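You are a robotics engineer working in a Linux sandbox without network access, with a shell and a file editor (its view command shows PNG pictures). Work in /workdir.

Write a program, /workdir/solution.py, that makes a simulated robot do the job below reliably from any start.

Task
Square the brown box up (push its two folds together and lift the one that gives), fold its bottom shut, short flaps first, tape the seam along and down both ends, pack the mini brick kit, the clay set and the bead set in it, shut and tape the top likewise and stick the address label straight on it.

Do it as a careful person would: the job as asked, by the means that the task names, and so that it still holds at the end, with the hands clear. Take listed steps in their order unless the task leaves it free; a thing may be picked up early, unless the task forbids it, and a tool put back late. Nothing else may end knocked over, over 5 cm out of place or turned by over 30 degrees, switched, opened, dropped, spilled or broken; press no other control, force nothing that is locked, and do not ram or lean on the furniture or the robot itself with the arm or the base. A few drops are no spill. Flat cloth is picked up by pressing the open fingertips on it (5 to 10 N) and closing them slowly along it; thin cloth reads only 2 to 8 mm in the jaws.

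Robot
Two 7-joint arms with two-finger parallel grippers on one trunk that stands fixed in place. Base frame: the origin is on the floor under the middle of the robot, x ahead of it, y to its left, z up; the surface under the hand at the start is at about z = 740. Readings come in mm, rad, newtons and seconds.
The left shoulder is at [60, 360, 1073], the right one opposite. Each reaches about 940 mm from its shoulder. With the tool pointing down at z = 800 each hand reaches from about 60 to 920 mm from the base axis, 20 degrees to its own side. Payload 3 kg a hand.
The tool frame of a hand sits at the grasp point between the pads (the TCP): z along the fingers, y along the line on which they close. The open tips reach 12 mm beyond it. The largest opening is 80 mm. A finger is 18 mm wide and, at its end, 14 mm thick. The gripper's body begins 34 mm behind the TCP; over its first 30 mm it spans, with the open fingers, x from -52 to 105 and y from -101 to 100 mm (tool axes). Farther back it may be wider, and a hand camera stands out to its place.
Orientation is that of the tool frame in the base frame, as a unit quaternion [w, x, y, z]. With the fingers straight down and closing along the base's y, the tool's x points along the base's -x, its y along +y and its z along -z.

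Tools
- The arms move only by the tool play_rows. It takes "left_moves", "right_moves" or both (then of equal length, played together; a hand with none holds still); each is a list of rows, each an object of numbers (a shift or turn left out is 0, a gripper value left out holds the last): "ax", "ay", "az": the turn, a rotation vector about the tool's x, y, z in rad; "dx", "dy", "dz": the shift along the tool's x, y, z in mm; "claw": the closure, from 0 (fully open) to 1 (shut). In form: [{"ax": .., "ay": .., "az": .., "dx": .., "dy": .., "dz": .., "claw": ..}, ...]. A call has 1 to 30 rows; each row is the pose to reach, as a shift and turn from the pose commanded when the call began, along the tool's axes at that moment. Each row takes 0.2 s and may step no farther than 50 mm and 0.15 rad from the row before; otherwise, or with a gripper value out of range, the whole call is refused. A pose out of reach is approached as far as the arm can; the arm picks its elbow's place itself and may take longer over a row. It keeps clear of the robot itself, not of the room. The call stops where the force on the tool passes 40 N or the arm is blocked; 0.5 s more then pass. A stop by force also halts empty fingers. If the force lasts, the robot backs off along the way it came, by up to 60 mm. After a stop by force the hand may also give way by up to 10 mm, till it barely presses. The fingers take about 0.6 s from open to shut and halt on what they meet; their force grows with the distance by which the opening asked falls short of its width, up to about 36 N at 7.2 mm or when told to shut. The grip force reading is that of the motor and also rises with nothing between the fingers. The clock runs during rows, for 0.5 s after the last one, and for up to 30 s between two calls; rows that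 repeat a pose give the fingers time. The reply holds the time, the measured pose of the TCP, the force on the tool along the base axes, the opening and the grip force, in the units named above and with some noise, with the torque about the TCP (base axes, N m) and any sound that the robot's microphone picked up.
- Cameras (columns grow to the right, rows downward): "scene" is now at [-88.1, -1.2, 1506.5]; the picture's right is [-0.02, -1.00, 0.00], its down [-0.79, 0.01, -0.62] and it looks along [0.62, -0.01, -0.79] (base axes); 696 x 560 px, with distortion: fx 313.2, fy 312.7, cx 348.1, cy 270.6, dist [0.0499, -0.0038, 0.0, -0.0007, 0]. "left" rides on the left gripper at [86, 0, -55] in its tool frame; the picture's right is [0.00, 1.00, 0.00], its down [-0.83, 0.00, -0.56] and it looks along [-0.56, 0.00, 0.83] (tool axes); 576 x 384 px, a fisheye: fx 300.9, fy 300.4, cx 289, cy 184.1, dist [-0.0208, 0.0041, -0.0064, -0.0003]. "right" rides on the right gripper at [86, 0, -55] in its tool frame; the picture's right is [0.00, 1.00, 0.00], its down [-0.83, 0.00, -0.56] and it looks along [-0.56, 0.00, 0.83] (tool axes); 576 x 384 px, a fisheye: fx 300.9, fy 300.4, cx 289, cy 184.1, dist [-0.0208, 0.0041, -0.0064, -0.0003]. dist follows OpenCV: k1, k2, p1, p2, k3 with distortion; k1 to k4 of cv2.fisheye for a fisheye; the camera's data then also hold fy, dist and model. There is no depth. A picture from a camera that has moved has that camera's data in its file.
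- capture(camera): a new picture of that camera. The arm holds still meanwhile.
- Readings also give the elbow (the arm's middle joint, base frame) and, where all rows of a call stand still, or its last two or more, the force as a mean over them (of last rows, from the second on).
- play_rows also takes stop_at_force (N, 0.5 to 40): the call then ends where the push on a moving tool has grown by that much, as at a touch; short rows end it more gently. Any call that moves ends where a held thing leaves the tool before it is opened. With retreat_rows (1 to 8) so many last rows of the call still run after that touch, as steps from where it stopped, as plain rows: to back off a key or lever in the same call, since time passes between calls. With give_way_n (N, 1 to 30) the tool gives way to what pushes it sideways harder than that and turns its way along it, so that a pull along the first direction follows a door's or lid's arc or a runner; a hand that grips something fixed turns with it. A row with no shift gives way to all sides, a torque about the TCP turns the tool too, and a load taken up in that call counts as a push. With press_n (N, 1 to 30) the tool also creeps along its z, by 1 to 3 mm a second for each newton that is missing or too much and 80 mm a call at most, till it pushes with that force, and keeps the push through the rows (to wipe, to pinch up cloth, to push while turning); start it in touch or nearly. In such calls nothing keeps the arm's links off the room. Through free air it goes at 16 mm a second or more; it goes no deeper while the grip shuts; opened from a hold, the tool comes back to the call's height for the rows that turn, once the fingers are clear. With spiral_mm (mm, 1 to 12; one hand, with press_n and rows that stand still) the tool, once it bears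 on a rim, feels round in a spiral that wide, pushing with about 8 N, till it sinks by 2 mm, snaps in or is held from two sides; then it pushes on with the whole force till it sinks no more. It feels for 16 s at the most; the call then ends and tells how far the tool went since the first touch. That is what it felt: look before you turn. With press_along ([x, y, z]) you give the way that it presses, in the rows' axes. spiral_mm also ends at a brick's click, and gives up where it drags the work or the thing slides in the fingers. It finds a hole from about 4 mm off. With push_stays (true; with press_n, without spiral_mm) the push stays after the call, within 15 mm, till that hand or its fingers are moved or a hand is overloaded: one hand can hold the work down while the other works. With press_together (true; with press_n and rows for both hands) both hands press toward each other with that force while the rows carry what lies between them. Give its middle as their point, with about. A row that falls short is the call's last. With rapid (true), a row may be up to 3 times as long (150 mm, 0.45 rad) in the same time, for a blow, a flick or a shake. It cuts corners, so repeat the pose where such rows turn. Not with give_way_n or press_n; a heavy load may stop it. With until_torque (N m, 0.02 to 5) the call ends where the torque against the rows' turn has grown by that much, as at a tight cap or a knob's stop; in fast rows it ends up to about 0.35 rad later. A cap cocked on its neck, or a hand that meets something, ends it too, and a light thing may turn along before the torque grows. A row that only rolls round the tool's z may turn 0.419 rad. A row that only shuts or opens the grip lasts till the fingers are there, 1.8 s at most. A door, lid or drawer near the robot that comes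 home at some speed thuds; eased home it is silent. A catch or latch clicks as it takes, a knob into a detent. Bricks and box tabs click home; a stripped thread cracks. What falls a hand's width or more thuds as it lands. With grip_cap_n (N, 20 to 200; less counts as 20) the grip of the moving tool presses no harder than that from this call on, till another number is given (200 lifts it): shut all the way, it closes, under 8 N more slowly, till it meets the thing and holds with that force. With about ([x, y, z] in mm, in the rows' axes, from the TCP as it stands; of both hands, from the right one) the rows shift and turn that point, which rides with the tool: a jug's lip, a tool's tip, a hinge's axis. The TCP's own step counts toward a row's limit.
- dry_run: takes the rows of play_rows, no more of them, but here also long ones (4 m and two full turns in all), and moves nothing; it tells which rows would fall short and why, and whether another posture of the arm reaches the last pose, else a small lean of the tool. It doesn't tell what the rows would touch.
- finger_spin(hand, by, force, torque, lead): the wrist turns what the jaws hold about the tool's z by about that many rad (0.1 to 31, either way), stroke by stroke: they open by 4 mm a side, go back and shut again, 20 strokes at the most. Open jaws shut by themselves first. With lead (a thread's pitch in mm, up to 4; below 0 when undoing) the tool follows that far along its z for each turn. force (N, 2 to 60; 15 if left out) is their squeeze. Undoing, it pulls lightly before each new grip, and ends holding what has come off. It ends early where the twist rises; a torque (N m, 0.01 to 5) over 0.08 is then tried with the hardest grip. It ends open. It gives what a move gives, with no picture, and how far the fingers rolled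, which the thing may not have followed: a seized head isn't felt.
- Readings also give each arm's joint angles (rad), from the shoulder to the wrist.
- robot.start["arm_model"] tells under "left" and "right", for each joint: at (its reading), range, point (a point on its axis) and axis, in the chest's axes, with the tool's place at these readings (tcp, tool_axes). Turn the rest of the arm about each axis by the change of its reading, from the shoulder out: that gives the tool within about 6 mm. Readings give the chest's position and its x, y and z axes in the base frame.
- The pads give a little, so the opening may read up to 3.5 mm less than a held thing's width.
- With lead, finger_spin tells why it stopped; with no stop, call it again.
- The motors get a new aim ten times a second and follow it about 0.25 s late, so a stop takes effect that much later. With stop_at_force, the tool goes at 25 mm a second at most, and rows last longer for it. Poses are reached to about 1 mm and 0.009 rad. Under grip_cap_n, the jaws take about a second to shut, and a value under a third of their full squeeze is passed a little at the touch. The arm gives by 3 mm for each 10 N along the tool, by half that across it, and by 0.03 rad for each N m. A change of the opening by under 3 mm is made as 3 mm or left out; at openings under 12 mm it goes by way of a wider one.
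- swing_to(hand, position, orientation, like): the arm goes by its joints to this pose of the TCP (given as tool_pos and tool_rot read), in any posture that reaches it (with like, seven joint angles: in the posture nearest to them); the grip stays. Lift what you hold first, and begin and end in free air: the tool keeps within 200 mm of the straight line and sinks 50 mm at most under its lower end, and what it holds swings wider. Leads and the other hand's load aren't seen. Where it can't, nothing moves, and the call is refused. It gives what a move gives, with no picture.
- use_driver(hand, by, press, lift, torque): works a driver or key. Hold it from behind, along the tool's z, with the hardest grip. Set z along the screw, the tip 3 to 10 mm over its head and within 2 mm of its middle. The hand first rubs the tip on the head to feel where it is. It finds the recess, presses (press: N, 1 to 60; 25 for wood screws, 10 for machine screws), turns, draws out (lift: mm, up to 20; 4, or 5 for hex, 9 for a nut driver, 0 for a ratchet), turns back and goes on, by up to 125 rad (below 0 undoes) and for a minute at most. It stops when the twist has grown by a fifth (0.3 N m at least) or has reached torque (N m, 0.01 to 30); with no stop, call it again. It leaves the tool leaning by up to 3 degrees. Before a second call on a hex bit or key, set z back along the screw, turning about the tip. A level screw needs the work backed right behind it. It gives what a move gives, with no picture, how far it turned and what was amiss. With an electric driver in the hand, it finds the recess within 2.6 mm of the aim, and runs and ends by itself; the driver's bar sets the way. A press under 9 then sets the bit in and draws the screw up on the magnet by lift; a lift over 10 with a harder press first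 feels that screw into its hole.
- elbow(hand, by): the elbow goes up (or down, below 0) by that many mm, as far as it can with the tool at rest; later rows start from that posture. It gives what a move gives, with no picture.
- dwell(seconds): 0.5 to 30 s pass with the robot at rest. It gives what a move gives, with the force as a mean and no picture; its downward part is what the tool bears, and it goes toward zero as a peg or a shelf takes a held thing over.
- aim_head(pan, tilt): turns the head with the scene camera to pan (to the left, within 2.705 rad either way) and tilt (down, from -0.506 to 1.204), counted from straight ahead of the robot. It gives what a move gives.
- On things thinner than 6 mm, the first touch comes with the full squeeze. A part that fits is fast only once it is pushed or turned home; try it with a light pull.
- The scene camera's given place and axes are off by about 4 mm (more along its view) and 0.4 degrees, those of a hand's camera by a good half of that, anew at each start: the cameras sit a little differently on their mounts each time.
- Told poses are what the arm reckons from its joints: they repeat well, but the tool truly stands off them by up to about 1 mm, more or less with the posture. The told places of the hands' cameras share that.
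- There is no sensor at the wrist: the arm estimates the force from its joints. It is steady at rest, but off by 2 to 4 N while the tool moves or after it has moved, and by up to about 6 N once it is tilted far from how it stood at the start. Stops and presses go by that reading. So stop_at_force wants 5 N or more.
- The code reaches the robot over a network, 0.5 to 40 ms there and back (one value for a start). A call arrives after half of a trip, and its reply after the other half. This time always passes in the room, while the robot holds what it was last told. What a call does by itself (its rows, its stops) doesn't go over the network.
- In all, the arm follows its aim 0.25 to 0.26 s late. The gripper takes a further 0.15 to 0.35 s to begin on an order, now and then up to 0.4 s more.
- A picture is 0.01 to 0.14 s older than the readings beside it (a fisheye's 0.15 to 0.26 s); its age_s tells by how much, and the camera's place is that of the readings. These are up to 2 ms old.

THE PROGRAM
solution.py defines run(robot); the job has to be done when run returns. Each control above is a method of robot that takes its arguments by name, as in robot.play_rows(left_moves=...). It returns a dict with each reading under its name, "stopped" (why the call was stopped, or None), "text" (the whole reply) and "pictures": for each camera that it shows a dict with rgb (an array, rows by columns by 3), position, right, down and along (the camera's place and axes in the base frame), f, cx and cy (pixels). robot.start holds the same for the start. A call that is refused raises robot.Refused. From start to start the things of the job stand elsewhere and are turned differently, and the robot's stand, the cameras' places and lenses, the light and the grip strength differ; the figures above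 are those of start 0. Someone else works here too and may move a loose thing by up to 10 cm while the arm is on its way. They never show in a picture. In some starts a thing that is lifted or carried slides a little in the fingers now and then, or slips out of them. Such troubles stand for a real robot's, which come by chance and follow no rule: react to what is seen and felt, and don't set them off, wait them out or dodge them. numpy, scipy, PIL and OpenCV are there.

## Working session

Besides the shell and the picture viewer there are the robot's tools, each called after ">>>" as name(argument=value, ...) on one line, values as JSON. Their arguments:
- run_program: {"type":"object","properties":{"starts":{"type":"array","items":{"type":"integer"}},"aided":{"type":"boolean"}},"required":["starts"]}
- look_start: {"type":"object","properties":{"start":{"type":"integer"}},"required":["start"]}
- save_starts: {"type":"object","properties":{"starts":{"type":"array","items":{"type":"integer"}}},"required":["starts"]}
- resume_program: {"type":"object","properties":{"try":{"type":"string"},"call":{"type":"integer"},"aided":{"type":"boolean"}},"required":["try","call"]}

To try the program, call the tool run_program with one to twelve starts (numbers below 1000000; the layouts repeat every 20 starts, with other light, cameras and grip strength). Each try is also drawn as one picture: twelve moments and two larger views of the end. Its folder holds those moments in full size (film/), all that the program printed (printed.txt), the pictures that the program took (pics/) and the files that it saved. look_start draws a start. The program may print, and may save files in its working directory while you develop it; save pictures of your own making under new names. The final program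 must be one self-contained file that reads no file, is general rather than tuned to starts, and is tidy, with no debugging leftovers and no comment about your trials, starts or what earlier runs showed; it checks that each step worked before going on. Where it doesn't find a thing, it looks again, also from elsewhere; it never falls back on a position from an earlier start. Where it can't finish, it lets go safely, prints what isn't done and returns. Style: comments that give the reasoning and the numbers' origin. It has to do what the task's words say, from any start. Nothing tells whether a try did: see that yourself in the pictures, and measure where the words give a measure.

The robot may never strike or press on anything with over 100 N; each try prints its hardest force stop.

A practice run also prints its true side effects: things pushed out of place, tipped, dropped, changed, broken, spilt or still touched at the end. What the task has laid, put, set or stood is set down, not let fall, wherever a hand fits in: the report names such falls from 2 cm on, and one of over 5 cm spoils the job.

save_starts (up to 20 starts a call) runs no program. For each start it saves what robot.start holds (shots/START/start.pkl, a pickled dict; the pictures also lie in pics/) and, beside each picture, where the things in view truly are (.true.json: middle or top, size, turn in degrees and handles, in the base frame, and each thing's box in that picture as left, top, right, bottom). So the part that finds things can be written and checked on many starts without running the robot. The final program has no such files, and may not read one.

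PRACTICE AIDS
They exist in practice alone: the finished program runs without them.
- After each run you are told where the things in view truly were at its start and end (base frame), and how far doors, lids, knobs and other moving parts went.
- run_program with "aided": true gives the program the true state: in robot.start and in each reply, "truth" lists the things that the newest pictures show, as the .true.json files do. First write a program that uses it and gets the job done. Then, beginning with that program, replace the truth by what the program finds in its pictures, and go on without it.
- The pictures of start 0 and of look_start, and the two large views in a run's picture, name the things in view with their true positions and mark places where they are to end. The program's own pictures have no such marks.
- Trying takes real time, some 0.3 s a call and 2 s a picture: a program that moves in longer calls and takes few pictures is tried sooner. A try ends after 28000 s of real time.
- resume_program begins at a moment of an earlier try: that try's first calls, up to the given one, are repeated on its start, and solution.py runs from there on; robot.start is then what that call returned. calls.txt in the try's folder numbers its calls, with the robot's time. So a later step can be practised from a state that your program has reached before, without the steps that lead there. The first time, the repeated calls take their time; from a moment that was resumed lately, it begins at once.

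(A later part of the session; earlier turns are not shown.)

```bash
cd /workdir; cat runs/021_start7/log.txt | cut -c1-220 | grep -v capture | head -60; grep find runs/021_start0/log.txt runs/021_start2/log.txt | cut -c1-150; grep -n "squeez\|pop" -i dev/e[1-4].py | head -20
```

```text
== 0 find the things (call 0, 0s)
  #1 1s survey aim_head box[ 470 -155 742] y-90 w2 b0,?,0,0 t0,?,0,0 
  #2 2s enter L[ 571  153 1130] F[-3  0  1] w80 R[ 572 -226 1130] F[-1  0  0] w80 
  #3 5s enter L[ 490  120 1130] F[-2 -4  1] w80 R[ 500 -440 1130] F[-1  0 -1] w80 
  find brown box: [ 467.3 -240.7   89.8] (0.1s) err [-2.7 -0.7 -0.2]
  find brick kit: [309.4 199.7  85.3] (0.1s) err [-4.6  2.7 -1.7]
  find clay set: [424.  197.4 112.8] (0.0s) err [-2.   1.4 -0.2]
  find bead set: [690.1 -51.7   8.2] (0.0s) err [-1.9  1.3  0.2]
  find tape gun: [ 477.9 -591.6   10.7] (0.0s) err [-1.1  4.4  0.7]
  find address label: [568.2 120.9 179.5] (0.0s) err [-1.8  0.9 -0.5]
  find leaflet: [ 787.8 -261.     1.5] (0.1s) err [10.8 -1.   1.5]
   cpu 0.9
== 1 reach the box's folds (call 6, 5s)
  #7 10s enter L[ 469  -19 1130] F[0 0 2] w48 R[ 467 -462 1130] F[0 0 0] w48 
  #8 12s reach_folds L[468 -19 854] F[ 0 -1  0] w48 R[ 466 -463  854] F[0 1 0] w48 
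  find brown box: [ 468.7 -239.3   90.4] (0.2s) err [-1.3  0.7  0.4]
   cpu 1.5
== 2 open the box up (call 11, 12s)
  #12 15s open_up L[467 -17 754] F[-1 -1  2] w48 R[ 470 -461  754] F[0 0 1] w48 box[ 470 -155 742] y-90 w2 b0,-0,0,0 t0,-0,0,0 
  #13 15s feel L[467 -22 754] F[-1  0  1] w48 R[ 470 -457  754] F[-1  0  0] w48 
  #14 16s feel L[467 -22 754] F[-1  0  1] w48 R[ 470 -456  754] F[-1 -1  0] w48 
  #15 17s feel L[467 -23 754] F[-1  0  2] w48 R[ 470 -456  754] F[-1 -1  0] w48 
  #16 17s feel L[467 -24 754] F[-1  0  1] w48 R[ 470 -455  754] F[ 0 -1  0] w48 
  #17 18s feel L[468 -25 754] F[-1  0  0] w48 R[ 470 -454  754] F[-2 -2  0] w48 
  #18 19s feel L[467 -26 754] F[0 1 1] w48 R[ 470 -453  754] F[-1 -2  0] w48 
  #19 20s feel L[467 -26 754] F[0 2 1] w48 R[ 470 -453  754] F[ 0 -2  0] w48 
  #20 20s feel L[467 -26 754] F[-1  3  0] w48 R[ 470 -453  754] F[ 0 -6  0] w48 
  #21 21s feel L[467 -26 754] F[-2  7  2] w48 R[ 470 -453  754] F[-1 -8 -1] w48 
  #22 22s feel L[468 -26 754] F[-2 10  3] w48 R[ 470 -453  754] F[ -1 -11  -1] w48 box[ 470 -154 742] y-90 w2 b0,-0,0,0 t0,-0,0,0 
  #23 24s open_up L[468 -23 754] F[-2  9  2] w48 R[ 469 -444  820] F[  0 -10   0] w48 box[ 470 -150 761] y-90 w2 b0,-0,0,0 t0,-0,0,0 
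  #24 25s open_up L[468 -22 754] F[-2 10  3] w48 R[ 470 -444  820] F[  0 -13   0] w48 
  #25 26s open_up L[468 -21 754] F[-1 12  2] w48 R[ 470 -442  820] F[  0 -16   0] w48 box[ 470 -149 761] y-90 w2 b0,-0,0,0 t0,-0,0,0 
  #26 26s open_up L[468 -21 754] F[-2 14  3] w48 R[ 470 -442  820] F[ -1 -19   1] w48 box[ 470 -148 761] y-90 w2 b0,-0,0,0 t0,-0,0,0 
  #27 27s open_up L[468 -20 754] F[-1 15  3] w48 R[ 470 -441  820] F[ -1 -22   2] w48 box[ 470 -147 761] y-90 w2 b0,-0,0,0 t0,-0,0,0 
  #28 28s open_up L[468 -19 754] F[-2 18  5] w48 R[ 470 -440  820] F[ -1 -25   3] w48 box[ 470 -146 761] y-90 w2 b0,-0,0,0 t0,-0,0,0 
  #29 28s open_up L[468 -18 754] F[-2 20  6] w48 R[ 470 -439  820] F[ -2 -29   4] w48 box[ 470 -145 761] y-90 w2 b0,-0,0,0 t0,-0,0,0 
  #30 29s open_up L[468 -16 754] F[-2 22  6] w48 R[ 470 -438  821] F[ -2 -30   4] w48 box[ 471 -144 761] y-90 w2 b0,-0,0,0 t0,-0,0,0 
  #31 30s open_up L[469 -16 754] F[-2 23  6] w48 R[ 470 -437  821] F[ -2 -34   5] w48 box[ 471 -143 761] y-90 w2 b0,-0,0,0 t0,-0,0,0 
  #32 32s open_up L[469 -53 753] F[0 1 1] w48 R[ 470 -466  860] F[-1 -3  0] w48 STOP stopped in row 10 (left hand): the force on the tool passed its limit at 45 N (the readings are from after the stop); the commanded pos
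Traceback (most recent call last):
  File "solution.py", line 1679, in run
    try: step()
         ~~~~^^
  File "solution.py", line 1333, in open_up
    rig.move(both([folds(place, angle, touch + 1.5) for angle in range(28, 89, 5)]), 10)
    ~~~~~~~~^^^^^^^^^^^^^^^^^^^^^^^^^^^^^^^^^^^^^^^^^^^^^^^^^^^^^^^^^^^^^^^^^^^^^^^^^^^^
  File "solution.py", line 864, in move
    raise Stopped(reply["stopped"] or "a pose was out of reach")
<run_path>.Stopped: stopped in row 10 (left hand): the force on the tool passed its limit at 45 N (the readings are from after the stop); the commanded pose is now the measured one

== end (call 32, 32s)
runs/021_start0/log.txt:== 0 find the things (call 0, 0s)
runs/021_start0/log.txt:  find brown box: [ 472.5 -240.1   89.9] (0.1s) err [ 2.5 -0.1 -0.1]
runs/021_start0/log.txt:  find brick kit: [347.6 147.5 101.4] (0.1s) err [0.6 3.5 1.4]
runs/021_start0/log.txt:  find clay set: [614.3   3.2   4.1] (0.1s) err [ 3.3  1.2 -0.9]
runs/021_start0/log.txt:  find bead set: [ 680.2 -170.7  130.9] (0.0s) err [3.2 0.3 0.9]
runs/021_start0/log.txt:  find tape gun: [ 482.6 -594.6   10.8] (0.1s) err [3.6 1.4 0.8]
runs/021_start0/log.txt:  find address label: [571.3 123.5 180.4] (0.0s) err [1.3 3.5 0.4]
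runs/021_start0/log.txt:  find leaflet: [ 783.4 -261.4    1.1] (0.1s)
runs/021_start0/log.txt:  find brown box: [ 471.4 -242.5   90. ] (0.1s) err [ 1.4 -2.5  0. ]
runs/021_start2/log.txt:== 0 find the things (call 0, 0s)
runs/021_start2/log.txt:  find brown box: NO (0.0s)
runs/021_start2/log.txt:  find brick kit: [383.5 267.8 101.9] (0.1s) err [-3.5  1.8 -0.1]
runs/021_start2/log.txt:  find clay set: [474.3 157.3  91.8] (0.1s) err [-1.7 -1.7  0.8]
runs/021_start2/log.txt:  find bead set: [ 732.6 -187.9   93.3] (0.1s) err [14.6 13.1  2.3]
runs/021_start2/log.txt:  find tape gun: [ 535.1 -431.6   13.7] (0.0s) err [0.1 3.4 0.7]
runs/021_start2/log.txt:  find address label: [569.2 281.  177. ] (0.1s) err [-3.8  0.  -0. ]
runs/021_start2/log.txt:  find leaflet: NO (0.0s)
runs/021_start2/log.txt:  find brown box: NO (0.0s)
runs/021_start2/log.txt:  find leaflet: NO (0.0s)
runs/021_start2/log.txt:  find brown box: NO (0.0s)
runs/021_start2/log.txt:  find leaflet: NO (0.1s)
runs/021_start2/log.txt:  find brown box: NO (0.0s)
runs/021_start2/log.txt:  find leaflet: NO (0.0s)
runs/021_start2/log.txt:  find brown box: NO (0.0s)
runs/021_start2/log.txt:  find leaflet: NO (0.0s)
```

```bash
cd /workdir; cat dev/e2.py | head -50; ls runs/021_start2/pics | head -20
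```

```text
def run(robot):
    g=Rig(robot)
    # right hand hangs at a known pose, the left camera looks at it
    P=V(500,-100,950)
    g.path(left=[(V(500,300,1050),DOWN)],right=[(P,DOWN)])
    p,R=lookpose(V(500,190,990),V(500,-100,1010),-Z); p,R=lookpose(V(500,200,1060),V(500,-100,1000),Z+Y*.1)
    print(p,R); g.go('left',V(500,200,1000),turn(Z,-90)@DOWN); 
    g.go('left',V(500,150,930),frame(V(0,-1,-.2),Z)); g.say()
    p,R=lookpose(V(500,200,980),V(500,-100,980),Z)
    g.go('left',V(500,100,1000),frame(V(0,-1,.4),Z)); g.say(); g.cap('left')
    g.go('right',P,turn(Z,90)@DOWN); g.say(); g.cap('left')
    g.go('right',P,turn(Z,180-1)@DOWN,claw=1); g.say(); g.cap('left')
    g.go('right',P,turn(Z,90)@DOWN);g.say(); g.cap('left')
    g.go('right',V(500,-100,1030),frame(V(0,1,0),-X)); g.say(); g.cap('left')
000_left.json
000_left.png
000_right.json
000_right.png
000_scene.json
000_scene.png
005_scene.json
005_scene.png
006_left.json
006_left.png
007_right.json
007_right.png
009_scene.json
009_scene.png
010_left.json
010_left.png
011_right.json
011_right.png
013_scene.json
013_scene.png
```

```bash
cd /workdir; grep -l "65" dev/e*.py dev/base0.py dev/tools.py; cat dev/base0.py | head -60; for i in 003 004 005 006 007; do echo == $i; (cat runs/${i}_start7/log.txt 2>/dev/null || cat runs/${i}_start7/printed.txt) | cut -c1-200 | head -24; done
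```

```text
dev/e11.py
dev/e8.py
dev/e9.py
import math, time
import numpy as np, cv2
from scipy.spatial.transform import Rotation as Rot
def unit(v):
    v=np.asarray(v,float); return v/np.linalg.norm(v)
def q2R(q): return Rot.from_quat([q[1],q[2],q[3],q[0]]).as_matrix()
def R2q(R):
    q=Rot.from_matrix(R).as_quat(); return [float(q[3]),float(q[0]),float(q[1]),float(q[2])]
def frame(z,x):
    z=unit(z); x=np.asarray(x,float); x=unit(x-z*(x@z)); return np.column_stack([x,np.cross(z,x),z])
def Rz(a): return Rot.from_rotvec([0,0,a]).as_matrix()
DOWN=frame([0,0,-1],[-1,0,0])
CAMP=np.array([86,0,-55.]); CAMR=np.column_stack([[0,1,0],unit([-.8269,0,-.5624]),unit([-.5624,0,.8269])])
def lookpose(eye,target,up):
    along=unit(np.array(target,float)-eye); down=-np.asarray(up,float); down=unit(down-along*(down@along))
    C=np.column_stack([np.cross(down,along),down,along]); R=C@CAMR.T
    return np.array(eye,float)-R@CAMP,R
class B:
    def __init__(s,robot):
        s.r=robot; s.last=robot.start; s.n=0
    def pose(s,h): return np.array(s.last[h+'_tool_pos']),q2R(s.last[h+'_tool_rot'])
    def go(s,h,p,R,claw=None,**kw):
        for it in range(4):
            p0,R0=s.pose(h); d=R0.T@(np.array(p)-p0); w=Rot.from_matrix(R0.T@R).as_rotvec()
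            n=max(1,math.ceil(np.linalg.norm(d)/45),math.ceil(np.linalg.norm(w)/.13))
            rows=[]
            for i in range(1,min(n,30)+1):
                f=i/n; row=dict(zip(('dx','dy','dz','ax','ay','az'),map(float,np.r_[d*f,w*f])))
                if claw is not None: row['claw']=claw
                rows.append(row)
            s.last=s.r.play_rows(**{h+'_moves':rows},**kw)
            if n<=30: break
        p1,R1=s.pose(h)
        print(h,'err',np.round(p1-p,1),round(Rot.from_matrix(R1.T@R).magnitude(),3),s.last['stopped'],list(s.last.get('pictures',{})))
        return s.last
    def swing(s,h,p,R,**kw):
        try:
            s.last=s.r.swing_to(hand=h,position=[float(x) for x in p],orientation=R2q(R),**kw); print(s.last['text'][:200])
        except s.r.Refused as e: print('refused',e)
    def cap(s,c):
        r=s.r.capture(camera=c); return r['pictures'][c]
== 003
left err [ 0.1 -0.4 -1. ] 0.004 None []
clock: 1.3
left_tool_pos: [500.1, 299.6, 1049.0]
left_tool_rot: [0.001, 0.0, 1.0, -0.002]
left_ft_force: [-1.6, 0.5, 0.8]
left_wrist_torque: [-0.05, -0.14, -0.05]
left_grip_width: 80.1
left_finger_force: 0.2
left_joint angles: [0.19, -0.286, -0.054, 2.443, -0.014, 0.983, 0.147]
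left_elbow: [51.0, 366.1, 1399.2]
right_tool_pos: [572.4, -225.9, 1024.3]
right_tool_rot: [-0.001, 0.0, 1.0, 0.0]
right_ft_force: [-0.5, -1.6, -0.9]
right_wrist_torque: [0.12, -0.04, -0.04]
right_grip_width: 80.1
right_finger_force: 0.0
right_joint angles: [0.183, -0.002, 0.073, 2.197, 0.0, 0.949, 0.257]
right_elbow: [139.0, -338.9, 1389.1]
left joints allow a turn about the tool's z of: [4.538, -1.92]
chest position: [0.2, -0.3, 1072.8]
chest axes: [[1.0, 0.0001, -0.0003], [-0.0001, 1.0, 0.0002], [0.0003, -0.0002, 1.0]]
head pan, tilt: [-0.007, 0.922]
dict_keys(['stopped', 'text', 'clock', 'left_tool_pos', 'left_tool_rot', 'left_ft_force', 'left_wrist_torque', 'left_grip_width', 'left_finger_force', 'left_joint angles', 'left_elbow', 'right_tool_po
[ 662.08232876 -260.         1009.55485454] [[-0.84479064  0.          0.53509697]
== 004
[2] t=3.6  | l p[ 499.4  249.7 1049.7] e[-0.6 -0.3 -0.3] F[-0.9 -0.8  1.3] w80.1 | r p[ 519.  -596.4  935.3] e[-0.2 -0.4  0.1] F[-1.1 -0.3  0.7] w80.1
[4] t=5.5  | l p[ 499.6  249.5 1049.7] e[-0.4 -0.5 -0.3] F[-0.6 -1.2  0.2] w80.1 | r p[ 430.8 -611.8  835.5] e[ 0.3 -0.2  0.3] F[ 0.2 -0.8 -1.4] w80.1
[6] t=7.0  | l p[ 499.6  249.6 1049.8] e[-0.4 -0.4 -0.2] F[ 0.1 -1.3  1.7] w80.1 | r p[ 631.9 -596.2  815.2] e[0.9 0.4 0. ] F[-1.7 -1.3 -0.1] w80.1
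[8] t=7.9  | l p[ 499.8  249.5 1049.8] e[-0.2 -0.5 -0.2] F[-1.7 -0.5  0.4] w80.1 | r p[ 648.3 -606.2  795.3] e[ 0.4 -0.2  0.4] F[-2.8 -2.8 -1.2] w80.1
[ 593.9 -563.5  842.4]
[11] t=12.9  | l p[ 499.7  249.5 1049.7] e[-0.3 -0.5 -0.3] F[ 0.  -0.2 -0.4] w80.1 | r p[ 594.  -564.3  842.3] e[ 0.1 -0.8 -0.1] F[0.6 0.4 0.9] w80.1
[ 453.9 -529.5  854.1]
[13] t=14.4  | l p[ 499.7  249.7 1049.6] e[-0.3 -0.3 -0.4] F[ 0.1 -0.1  0.5] w80.1 | r p[ 453.6 -529.8  853.5] e[-0.3 -0.3 -0.6] F[-0.2 -0.5  1.2] w80.1
[ 623.9 -602.4  824.9]
[17] t=22.1  | l p[ 500.1  249.4 1049.7] e[ 0.1 -0.6 -0.3] F[-0.7 -0.4  1.4] w80.1 | r p[ 624.7 -603.2  825.1] e[ 0.8 -0.8  0.2] F[-0.5 -0.6 -0.3] w80.1
[ 507.3 -671.6  850.5]
[19] t=23.5  | l p[ 500.   249.6 1049.5] e[ 0.  -0.4 -0.5] F[-0.5 -1.4  0. ] w80.1 | r p[ 507.  -672.1  851. ] e[-0.3 -0.5  0.5] F[ 0.6 -1.7 -0.8] w80.1
[23] t=28.4  | l p[ 499.5  249.7 1049.7] e[-0.5 -0.3 -0.3] F[-0.7 -1.3  2.4] w80.1 | r p[ 623.1 -583.5  822.6] e[-0.  -0.6  0. ] F[-0.8 -1.1  0.8] w80.1
[ 470.  -428.5  789.5]
== 005
[ 500.   115.9 1002.2] [[ 0.  -1.   0. ]
 [ 0.4  0.  -0.9]
 [ 0.9  0.   0.4]]
[3] t=9.9  | l p[499.9 150.1 929.3] e[-0.1  0.1 -0.7] F[1.5 1.2 2. ] w80.1 | r p[ 499.6 -100.2  950. ] e[-0.4 -0.2  0. ] F[-0.4 -1.   0.6] w80.1
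[4] t=11.4  | l p[ 500.5  100.8 1000.4] e[0.5 0.8 0.4] F[ 1.2 -1.2  3.5] w80.1 | r p[ 499.5 -100.2  950. ] e[-0.5 -0.2  0. ] F[-0.6  0.1  0. ] w80.1
[6] t=14.6  | l p[500.1 100.2 999.9] e[ 0.1  0.2 -0.1] F[ 1.8 -3.   2.8] w80.1 | r p[ 499.6 -100.7  949.8] e[-0.4 -0.7 -0.2] F[-1.5 -0.7  0.4] w80.1
[8] t=17.5  | l p[500.1 100.2 999.9] e[ 0.1  0.2 -0.1] F[ 1.9 -3.   2.7] w80.1 | r p[ 499.7 -100.6  949.7] e[-0.3 -0.6 -0.3] F[-0.1 -0.6  0.1] w0.0
[10] t=20.4  | l p[500.1 100.2 999.9] e[ 0.1  0.2 -0.1] F[ 1.8 -3.   2.7] w80.1 | r p[ 499.7 -100.1  949.9] e[-0.3 -0.1 -0.1] F[-1.3 -1.  -0.3] w0.0
[12] t=24.3  | l p[500.1 100.2 999.9] e[ 0.1  0.2 -0.1] F[ 1.4 -2.   1.1] w80.1 | r p[ 500.  -100.4 1030.3] e[ 0.  -0.4  0.3] F[-0.7 -1.7 -4. ] w0.0
== 006
   # 2 ['stops so far: 1, the hardest at 40 N', 'stopped in row 3 (right hand): the force on the tool passed its limit at 40 N (the readings are from after the stop); the commanded pose is now the mea
   stopped: stopped in row 3 (right hand): the force on the tool passed its limit at 40 N (the readings are from after the stop); the commanded pose is now the measured one
   # 3 ['stops so far: 2, the hardest at 48 N', 'stopped in row 6 (right hand): the force on the tool passed its limit at 48 N (the readings are from after the stop); the commanded pose is now the mea
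   stopped: stopped in row 6 (right hand): the force on the tool passed its limit at 48 N (the readings are from after the stop); the commanded pose is now the measured one
[3] t=6.1 down | l p[470.5  -8.7 764.4] e[0. 0. 0.] F[-0.1  0.1  1.8] w48.0 | r p[ 476.  -480.5  774. ] e[0. 0. 0.] F[-0.2 -1.6  1.3] w48.0
      box [470.0, -155.0, 742.0] -90.0 0 bbf=0 btf=0 bw=178 fbf=0 ftf=0 lbf=0 ltf=0 lw=2
   # 6 ['stops so far: 3, the hardest at 48 N', 'stopped in row 9 (right hand): the force on the tool passed its limit at 44 N (the readings are from after the stop); the commanded pose is now the mea
   stopped: stopped in row 9 (right hand): the force on the tool passed its limit at 44 N (the readings are from after the stop); the commanded pose is now the measured one
[6] t=8.3 near | l p[468.9 -14.1 755.5] e[0. 0. 0.] F[-0.4 -0.4  2.6] w48.0 | r p[ 476.7 -475.1  773.9] e[0. 0. 0.] F[-1.3 -0.2 -1.4] w48.0
      box [470.0, -155.0, 742.0] -90.0 0 bbf=0 btf=0 bw=178 fbf=0 ftf=0 lbf=0 ltf=0 lw=2 rbf=-0 rw=2
   # 7 ['stops so far: 4, the hardest at 48 N', 'stopped in row 13 (right hand): the force on the tool passed its limit at 43 N (the readings are from after the stop); the commanded pose is now the me
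   stopped: stopped in row 13 (right hand): the force on the tool passed its limit at 43 N (the readings are from after the stop); the commanded pose is now the measured one
[7] t=11.3 u -289 | l p[469.5 -15.  754.9] e[ 0.6 -0.9 -0.6] F[ 1.2 -1.8  4.3] w48.0 | r p[ 477.  -469.6  771.3] e[0. 0. 0.] F[-1.7 -1.8 -0.4] w48.0
      box [470.0, -155.0, 742.0] -90.0 0 bbf=0 btf=0 bw=178 fbf=0 ftf=0 lbf=0 ltf=0 lw=2 rbf=-0 rw=2
   # 8 ['stops so far: 5, the hardest at 48 N', 'stopped in row 11 (right hand): the force on the tool passed its limit at 42 N (the readings are from after the stop); the commanded pose is now the me
   stopped: stopped in row 11 (right hand): the force on the tool passed its limit at 42 N (the readings are from after the stop); the commanded pose is now the measured one
[8] t=13.9 u -286 | l p[469.8 -14.8 754.9] e[ 0.9 -0.7 -0.6] F[ 2.1 -1.1  2.9] w48.0 | r p[ 477.1 -462.   771.1] e[0. 0. 0.] F[-1.7 -2.6  0.5] w48.0
      box [470.0, -155.0, 742.0] -90.0 0 bbf=0 btf=0 bw=178 fbf=0 ftf=0 lbf=0 ltf=0 lw=2 rbf=-0 rw=2
   # 9 ['stops so far: 6, the hardest at 48 N', 'stopped in row 7 (right hand): the force on the tool passed its limit at 40 N (the readings are from after the stop); the commanded pose is now the mea
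   stopped: stopped in row 7 (right hand): the force on the tool passed its limit at 40 N (the readings are from after the stop); the commanded pose is now the measured one
[9] t=15.7 u -283 | l p[469.5 -14.2 755.1] e[ 0.6 -0.1 -0.4] F[0.6 0.2 1. ] w48.0 | r p[ 476.4 -457.7  771.6] e[0. 0. 0.] F[-0.4 -0.6  3.3] w48.0
      box [470.0, -155.0, 742.0] -90.0 0 bbf=0 btf=0 bw=178 fbf=0 ftf=0 lbf=0 ltf=0 lw=2 rbf=-0 rw=2
   # 10 ['stops so far: 7, the hardest at 48 N', 'stopped in row 2 (right hand): the force on the tool passed its limit at 40 N (the readings are from after the stop); the commanded pose is now the me
   stopped: stopped in row 2 (right hand): the force on the tool passed its limit at 40 N (the readings are from after the stop); the commanded pose is now the measured one
== 007
[2] t=6.4 near | l p[470 -22 753] F[ 0.  -0.7 -0.4] w48.0 | r p[ 469 -458  754] F[-1.2 -1.3  0.7] w48.0
      box [470.0, -155.0, 742.0] -90.0 0 bbf=0 btf=0 bw=178 fbf=0 ftf=0 lbf=0 ltf=0 lw=2
[3] t=7.3 u -291 | l p[470 -22 754] F[-0.2 -0.6 -0.4] w48.0 | r p[ 470 -456  754] F[-1.  -2.2  0.3] w48.0
      box [470.0, -155.0, 742.0] -90.0 0 bbf=0 btf=0 bw=178 fbf=0 ftf=0 lbf=0 ltf=0 lw=2
[4] t=8.1 u -289 | l p[470 -22 754] F[-0.1 -0.7 -0.5] w48.0 | r p[ 470 -453  754] F[-1.2 -2.4 -0.8] w48.0
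      box [470.0, -155.0, 742.0] -90.0 0 bbf=0 btf=0 bw=178 fbf=0 ftf=0 lbf=0 ltf=0 lw=2
[5] t=8.8 u -287 | l p[470 -22 754] F[-0.1 -0.7 -0.4] w48.0 | r p[ 470 -451  754] F[ 0.1 -2.2  0. ] w48.0
      box [470.0, -153.0, 742.0] -90.0 0 bbf=0 btf=0 bw=178 fbf=0 ftf=0 lbf=0 ltf=0 lw=2
[6] t=10.9 th 10 | l p[470 -22 754] F[ 0.1 -1.  -0.4] w48.0 | r p[ 470 -448  776] F[-0.9 -2.  -0.9] w48.0
      box [470.0, -152.0, 742.0] -90.0 0 bbf=0 btf=0 bw=178 fbf=0 ftf=0 lbf=0 ltf=0 lw=2
[7] t=13.0 th 20 | l p[470 -22 754] F[ 0.1 -0.9 -0.3] w48.0 | r p[ 470 -441  803] F[-0.6 -0.6 -0.1] w48.0
      box [470.0, -152.0, 742.0] -90.0 0 bbf=0 btf=0 bw=178 fbf=0 ftf=0 lbf=0 ltf=0 lw=2
[8] t=15.1 th 40 | l p[470 -22 754] F[ 1.3 -1.2 -0.3] w48.0 | r p[ 470 -411  852] F[-2.3  0.1 -1.1] w48.0
      box [470.0, -152.0, 742.0] -90.0 0 bbf=0 btf=0 bw=178 fbf=0 ftf=0 lbf=0 ltf=0 lw=2
[9] t=17.2 th 50 | l p[470 -22 754] F[ 1.2 -1.  -0.2] w48.0 | r p[ 470 -391  873] F[-0.7 -1.3 -0.6] w48.0
      box [470.0, -152.0, 742.0] -90.0 0 bbf=0 btf=0 bw=178 fbf=0 ftf=0 lbf=0 ltf=0 lw=2
[11] t=18.9 left up | l p[456 -19 774] F[0.8 0.3 2.4] w48.0 | r p[ 470 -390  873] F[-0.8  0.5 -0.7] w48.0
      box [470.0, -152.0, 742.0] -90.0 0 bbf=0 btf=0 bw=178 fbf=0 ftf=0 lbf=0 ltf=0 lw=2
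[12] t=21.0 th 70 | l p[455 -19 774] F[-0.3  0.   2.2] w48.0 | r p[ 470 -345  903] F[-0.6 -1.7 -1.1] w48.0
      box [470.0, -152.0, 742.0] -90.0 0 bbf=0 btf=0 bw=178 fbf=0 ftf=0 lbf=0 ltf=0 lw=2
[13] t=23.1 th 90 | l p[455 -19 774] F[ 1.2 -0.2  2.4] w48.0 | r p[ 469 -287  914] F[-2.4 -2.3  0.1] w48.0
      box [470.0, -152.0, 742.0] -90.0 0 bbf=0 btf=0 bw=178 fbf=0 ftf=0 lbf=0 ltf=0 lw=2
[16] t=26.7 back | l p[455 -19 774] F[ 1.7 -0.4  2.4] w48.0 | r p[ 470 -372  890] F[-0.4  0.5 -0.3] w48.0
      box [470.0, -152.0, 742.0] -90.0 0 bbf=0 btf=0 bw=178 fbf=0 ftf=0 lbf=0 ltf=0 lw=2
```

```bash
cd /workdir; for i in 008 009 010; do echo == $i; sed -n '/^def run/,$p' runs/${i}_start7/solution.py | cut -c1-200 | head -32; (cat runs/${i}_start7/log.txt 2>/dev/null || cat runs/${i}_start7/printed.txt) | paste - - | sed 's/  */ /g; s/bbf.*lw/lw/; s/w48.0//g' | cut -c1-170 | head -26; done 2>&1 | head -120
```

```text
== 008
def run(robot):
    g=Rig(robot); O=V(470,-155,740); U=Y; Vv=X
    B=lambda u,v,w:O+u*U+v*Vv+w*Z
    def lean(d,t):  # fingers down, leaning t deg toward horizontal direction d, camera behind
        return frame(-Z*math.cos(rad(t))+d*math.sin(rad(t)),-d)
    edge=V(-9,0,12)
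    at=lambda P,R,pt=edge:(P-R@pt,R)
    RL=lean(-U,0); RR=lean(U,0)
    g.path(left=[at(B(135,0,150),RL)+(.4,)],right=[at(B(-305,0,150),RR)+(.4,)])
    g.path(left=[at(B(135,0,20),RL),at(B(135,0,2),RL),at(B(120,0,2),RL)],right=[at(B(-305,0,20),RR),at(B(-305,0,2),RR),at(B(-290,0,2),RR)],step=12); g.say('near')
    for u in np.arange(-288,-270,1.5):
        g.path(right=[at(B(u,0,2),RR)],step=2); g.say(f'u {u}')
        if g.force('right')[1]<-10: break
    def arc(th,sq=u+290):
        r=170; F=B(-120-r*math.cos(rad(th))+sq,0,3+r*math.sin(rad(th)))
        return at(F-Z*min(12,7+th*.2),RR)
    for a,b in((2.5,5),(5,10),(10,20),(20,40),(40,50)):
        g.path(right=[arc(t) for t in np.linspace(a,b,6)]); g.say(f'th {b}')
        if b==20 and g.T['brown box left wall']['now']<5: return
    g.cap('scene')
    RL2=lean(-U,35)
    g.path(left=[at(B(122,-15,30),RL2)],step=6); g.say('left up')
    for a,b in((50,70),(70,90)):
        g.path(right=[arc(t,0) for t in np.linspace(a,b,8)]); g.say(f'th {b}')
    g.cap('scene')
    g.path(right=[arc(t,0) for t in np.linspace(90,60,8)]); g.dwell(1); g.say('back')
    g.path(right=[arc(t,0) for t in np.linspace(60,30,8)]); g.dwell(1); g.say('back')
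    g.cap('scene')
[2] t=6.6 near | l p[470 -26 753] F[-0.7 0.1 0.8]  | r p[ 470 -454 754] F[-0.2 -2. 0.9] 	 box [470.0, -155.0, 742.0] -90.0 0 lw=2
[3] t=7.3 u -288.0 | l p[470 -26 753] F[-0.8 1.1 0.7]  | r p[ 470 -453 754] F[-0.6 -3.9 -0.2] 	 box [470.0, -154.0, 742.0] -90.0 0 lw=2
[4] t=8.1 u -286.5 | l p[470 -25 753] F[-1.6 3.2 1.5]  | r p[ 470 -452 754] F[-0.9 -6.3 -0.7] 	 box [470.0, -153.0, 742.0] -90.0 0 lw=2
[5] t=8.8 u -285.0 | l p[470 -24 753] F[-1.3 5.5 1.7]  | r p[ 470 -451 754] F[-0.7 -7.4 -0.2] 	 box [470.0, -153.0, 742.0] -90.0 0 lw=2
[6] t=9.5 u -283.5 | l p[470 -23 753] F[-1. 6.4 2.3]  | r p[ 470 -451 754] F[ -0.6 -10.3 -0.7] 	 box [470.0, -152.0, 742.0] -90.0 0 lw=2
[7] t=11.2 th 5 | l p[470 -23 753] F[-1.1 7.3 2. ]  | r p[ 470 -450 762] F[-1.2 -9.2 -0.7] 	 box [470.0, -151.0, 744.0] -90.0 1 lw=2
[8] t=12.9 th 10 | l p[470 -22 753] F[-1. 9.6 2.9]  | r p[ 471 -448 776] F[ 0.2 -9.6 -0.7] 	 box [471.0, -151.0, 748.0] -90.0 3 lw=2
[9] t=14.6 th 20 | l p[471 -20 753] F[-1.6 13.8 4.8]  | r p[ 470 -443 803] F[ -1.9 -19.6 1.1] 	 box [471.0, -148.0, 756.0] -90.0 7 lw=2
== 009
def run(robot):
    g=Rig(robot); g.say('start')
    for i in range(14):
        g.by('right',V(0,1.5,-.2)); g.say(); print(g.T['brown box left wall']['centre'],g.T['brown box back wall']['centre'])
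        if g.force('right')[1]<-36 or g.last['stopped']: break
    g.cap('right'); g.cap('left')
[0] t=14.6 start | l p[470 -20 753] F[-1.6 13.8 4.8]  | r p[ 470 -443 803] F[ -1.9 -19.6 1.1] 	 box [471.0, -148.0, 756.0] -90.0 7 lw=2
[1] t=15.3 | l p[471 -19 753] F[-2. 14.8 5.4]  | r p[ 471 -443 804] F[ -3.2 -20.7 0.3] 	 box [471.0, -147.0, 756.0] -90.0 7 lw=2
[471.0, -112.0, 759.0] [471.0, -315.0, 786.0]	[2] t=16.0 | l p[471 -19 753] F[-1.6 17.1 5.2]  | r p[ 471 -442 803] F[ -2.1 -24.4 1.7] 
 box [471.0, -146.0, 756.0] -90.0 7 lw=2	[471.0, -111.0, 759.0] [471.0, -314.0, 786.0]
[3] t=16.7 | l p[471 -18 753] F[-2.1 18.6 6.6]  | r p[ 470 -441 803] F[ -1.7 -27.5 2.2] 	 box [471.0, -146.0, 756.0] -90.0 7 lw=2
[471.0, -110.0, 759.0] [471.0, -313.0, 786.0]	[4] t=17.4 | l p[471 -17 753] F[-1.5 19.3 5.8]  | r p[ 470 -441 803] F[ 0.2 -27.6 2.4] 
 box [471.0, -145.0, 756.0] -90.0 7 lw=2	[471.0, -109.0, 759.0] [471.0, -313.0, 786.0]
[5] t=18.1 | l p[471 -16 753] F[-2. 21.7 7.3]  | r p[ 471 -440 803] F[ -1.1 -31.1 3.6] 	 box [471.0, -144.0, 756.0] -90.0 7 lw=2
[471.0, -109.0, 759.0] [471.0, -312.0, 786.0]	[6] t=18.8 | l p[471 -16 753] F[-0.1 23.4 6.7]  | r p[ 471 -436 803] F[ 0. -21.4 4.3] 
 box [471.0, -146.0, 742.0] -90.0 0 lw=19	[471.0, -105.0, 773.0] [471.0, -306.0, 801.0]
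[7] t=19.5 | l p[471 -16 753] F[-0.4 23.2 6.4]  | r p[ 471 -436 804] F[ -0.8 -24.8 5.7] 	 box [471.0, -146.0, 742.0] -90.0 0 lw=19
[471.0, -105.0, 773.0] [471.0, -306.0, 801.0]	[8] t=20.2 | l p[471 -16 753] F[-0.3 23.8 6.6]  | r p[ 471 -435 804] F[ -0.4 -29.2 7.2] 
 box [471.0, -145.0, 742.0] -90.0 0 lw=19	[471.0, -105.0, 773.0] [471.0, -306.0, 801.0]
[9] t=20.9 | l p[471 -16 754] F[-0.3 25.6 6.1]  | r p[ 471 -435 804] F[ -0.8 -31.6 7.7] 	 box [471.0, -145.0, 742.0] -90.0 0 lw=19
[471.0, -104.0, 773.0] [471.0, -305.0, 801.0]	[10] t=21.6 | l p[471 -15 754] F[-1.8 26.6 6.3]  | r p[ 471 -433 804] F[ -1.7 -34.1 8.6] 
 box [472.0, -144.0, 742.0] -90.0 0 lw=19	[472.0, -103.0, 773.0] [472.0, -304.0, 802.0]
[11] t=22.4 | l p[472 -14 753] F[-1.5 28.4 6.9]  | r p[ 471 -433 804] F[ -1.9 -37.1 9.3] 	 box [472.0, -143.0, 742.0] -90.0 0 lw=19
[472.0, -103.0, 773.0] [472.0, -304.0, 802.0]	
== 010
def run(robot):
    g=Rig(robot); g.say('start'); U=Y
    O=V(471,-151,740); B=lambda u,v,w:O+u*U+v*X+w*Z
    RR=lean(U,0)
    def arc(th,sq=0):
        r=170; F=B(-120-r*cosd(th)+sq,0,3+r*sind(th))
        return at(F-Z*12,RR)
    g.path(left=[at(B(121,0,2),lean(-U,0))],right=[arc(20,1)]); g.say()
    g.path(right=[arc(t,1) for t in np.linspace(20,45,8)]); g.say(f'th 45')
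    g.path(left=[at(B(121,0,2),lean(-U,20)),at(B(116,-15,25),lean(-U,35))],step=6); g.say('left up')
    g.path(right=[arc(t,0) for t in np.linspace(45,70,8)]); g.say(f'th 70')
    g.path(left=[at(B(122,-15,25),lean(-U,35))],right=[arc(75)],step=6); g.say('left up')
    g.path(right=[arc(t,-1) for t in np.linspace(75,90,8)]); g.say(f'th 90')
    g.cap('scene')
    for t in (80,70,55,40):
        g.path(right=[arc(t,-1)],step=8); g.dwell(1); g.say(f'back {t}')
    g.cap('scene')
    g.dwell(10); g.say('10 s')
[0] t=18.8 start | l p[471 -16 753] F[-0.1 23.4 6.7]  | r p[ 471 -436 803] F[ 0. -21.4 4.3] 	 box [471.0, -146.0, 742.0] -90.0 0 btf=0 bw=161 fbf=0 lbf=0 ltf=0 lw=19 rbf=
[1] t=19.5 | l p[471 -20 753] F[-0.3 25.5 5.2]  | r p[ 471 -439 802] F[ 0.7 -24.3 5.5] 	 box [472.0, -148.0, 742.0] -90.0 0 btf=0 bw=162 fbf=0 lbf=0 ltf=0 lw=18 rbf=-0 rt
 # 2 ['stopped in row 8 (right hand): the force on the tool passed its limit at 40 N (the readings are from after the']	[2] t=21.8 th 45 | l p[471 -18 753] F[0. 2. 1.6]  
 box [472.0, -149.0, 742.0] -90.0 0 btf=0 bw=137 fbf=0 ftf=0 lbf=0 ltf=0 lw=43 rbf=-0 rtf=-0 rw=43	[3] t=23.9 left up | l p[458 -17 769] F[1.2 6.5 1.4] w48.2 | r p[ 472 -
 box [463.0, -151.0, 752.0] -88.0 5 lw=49 rbf=-0 rtf=-0 rw=49	[4] t=26.0 th 70 | l p[457 -18 768] F[ 0.8 2.5 -0.1] w48.2 | r p[ 471 -338 904] F[-1.5 -4.4 1.9] w48.2
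 box [463.0, -153.0, 753.0] -88.0 5 lw=77 rbf=-0 rtf=-0 rw=77	[5] t=27.1 left up | l p[457 -13 768] F[2. 1.1 1.3]  | r p[ 471 -324 908] F[-1.6 -3.7 -0.4] 
 box [462.0, -148.0, 753.0] -88.0 5 lw=80 rbf=-0 rtf=-0 rw=80	[6] t=29.2 th 90 | l p[457 -13 768] F[1.1 1.6 0.1]  | r p[ 471 -281 913] F[-1.3 -5. 0.9] w48.2
 box [464.0, -156.0, 752.0] -87.0 5 lw=98 rbf=-0 rtf=-0 rw=98	[9] t=32.1 back 80 | l p[457 -13 769] F[0.3 0.5 1.1]  | r p[ 471 -310 911] F[-0.6 -0.5 -0.9] 
 box [466.0, -148.0, 743.0] -89.0 0 lw=80 rbf=-0 rtf=-0 rw=80	[11] t=34.9 back 70 | l p[457 -13 769] F[0.1 0.3 1.2]  | r p[ 471 -339 903] F[-1. -1.1 -0.3] 
 box [467.0, -144.0, 743.0] -89.0 1 lw=67 rbf=-0 rtf=-0 rw=67	[13] t=38.1 back 55 | l p[457 -13 769] F[1. 0.8 1. ]  | r p[ 471 -378 883] F[-1.2 0.6 0.2] 
 box [467.0, -139.0, 742.0] -90.0 0 lw=51 rbf=-0 rtf=-0 rw=51	[15] t=41.3 back 40 | l p[457 -14 769] F[0.9 0.8 1. ]  | r p[ 471 -411 853] F[-1.3 -0.1 0.4] 
 box [467.0, -138.0, 742.0] -90.0 0 lw=29 rbf=-0 rtf=-0 rw=29	[17] t=51.8 10 s | l p[457 -14 769] F[0.9 0.8 1. ]  | r p[ 471 -411 853] F[-1.3 0.1 0.4] 
 box [467.0, -138.0, 742.0] -90.0 0 lw=29 rbf=-0 rtf=-0 rw=29	
```

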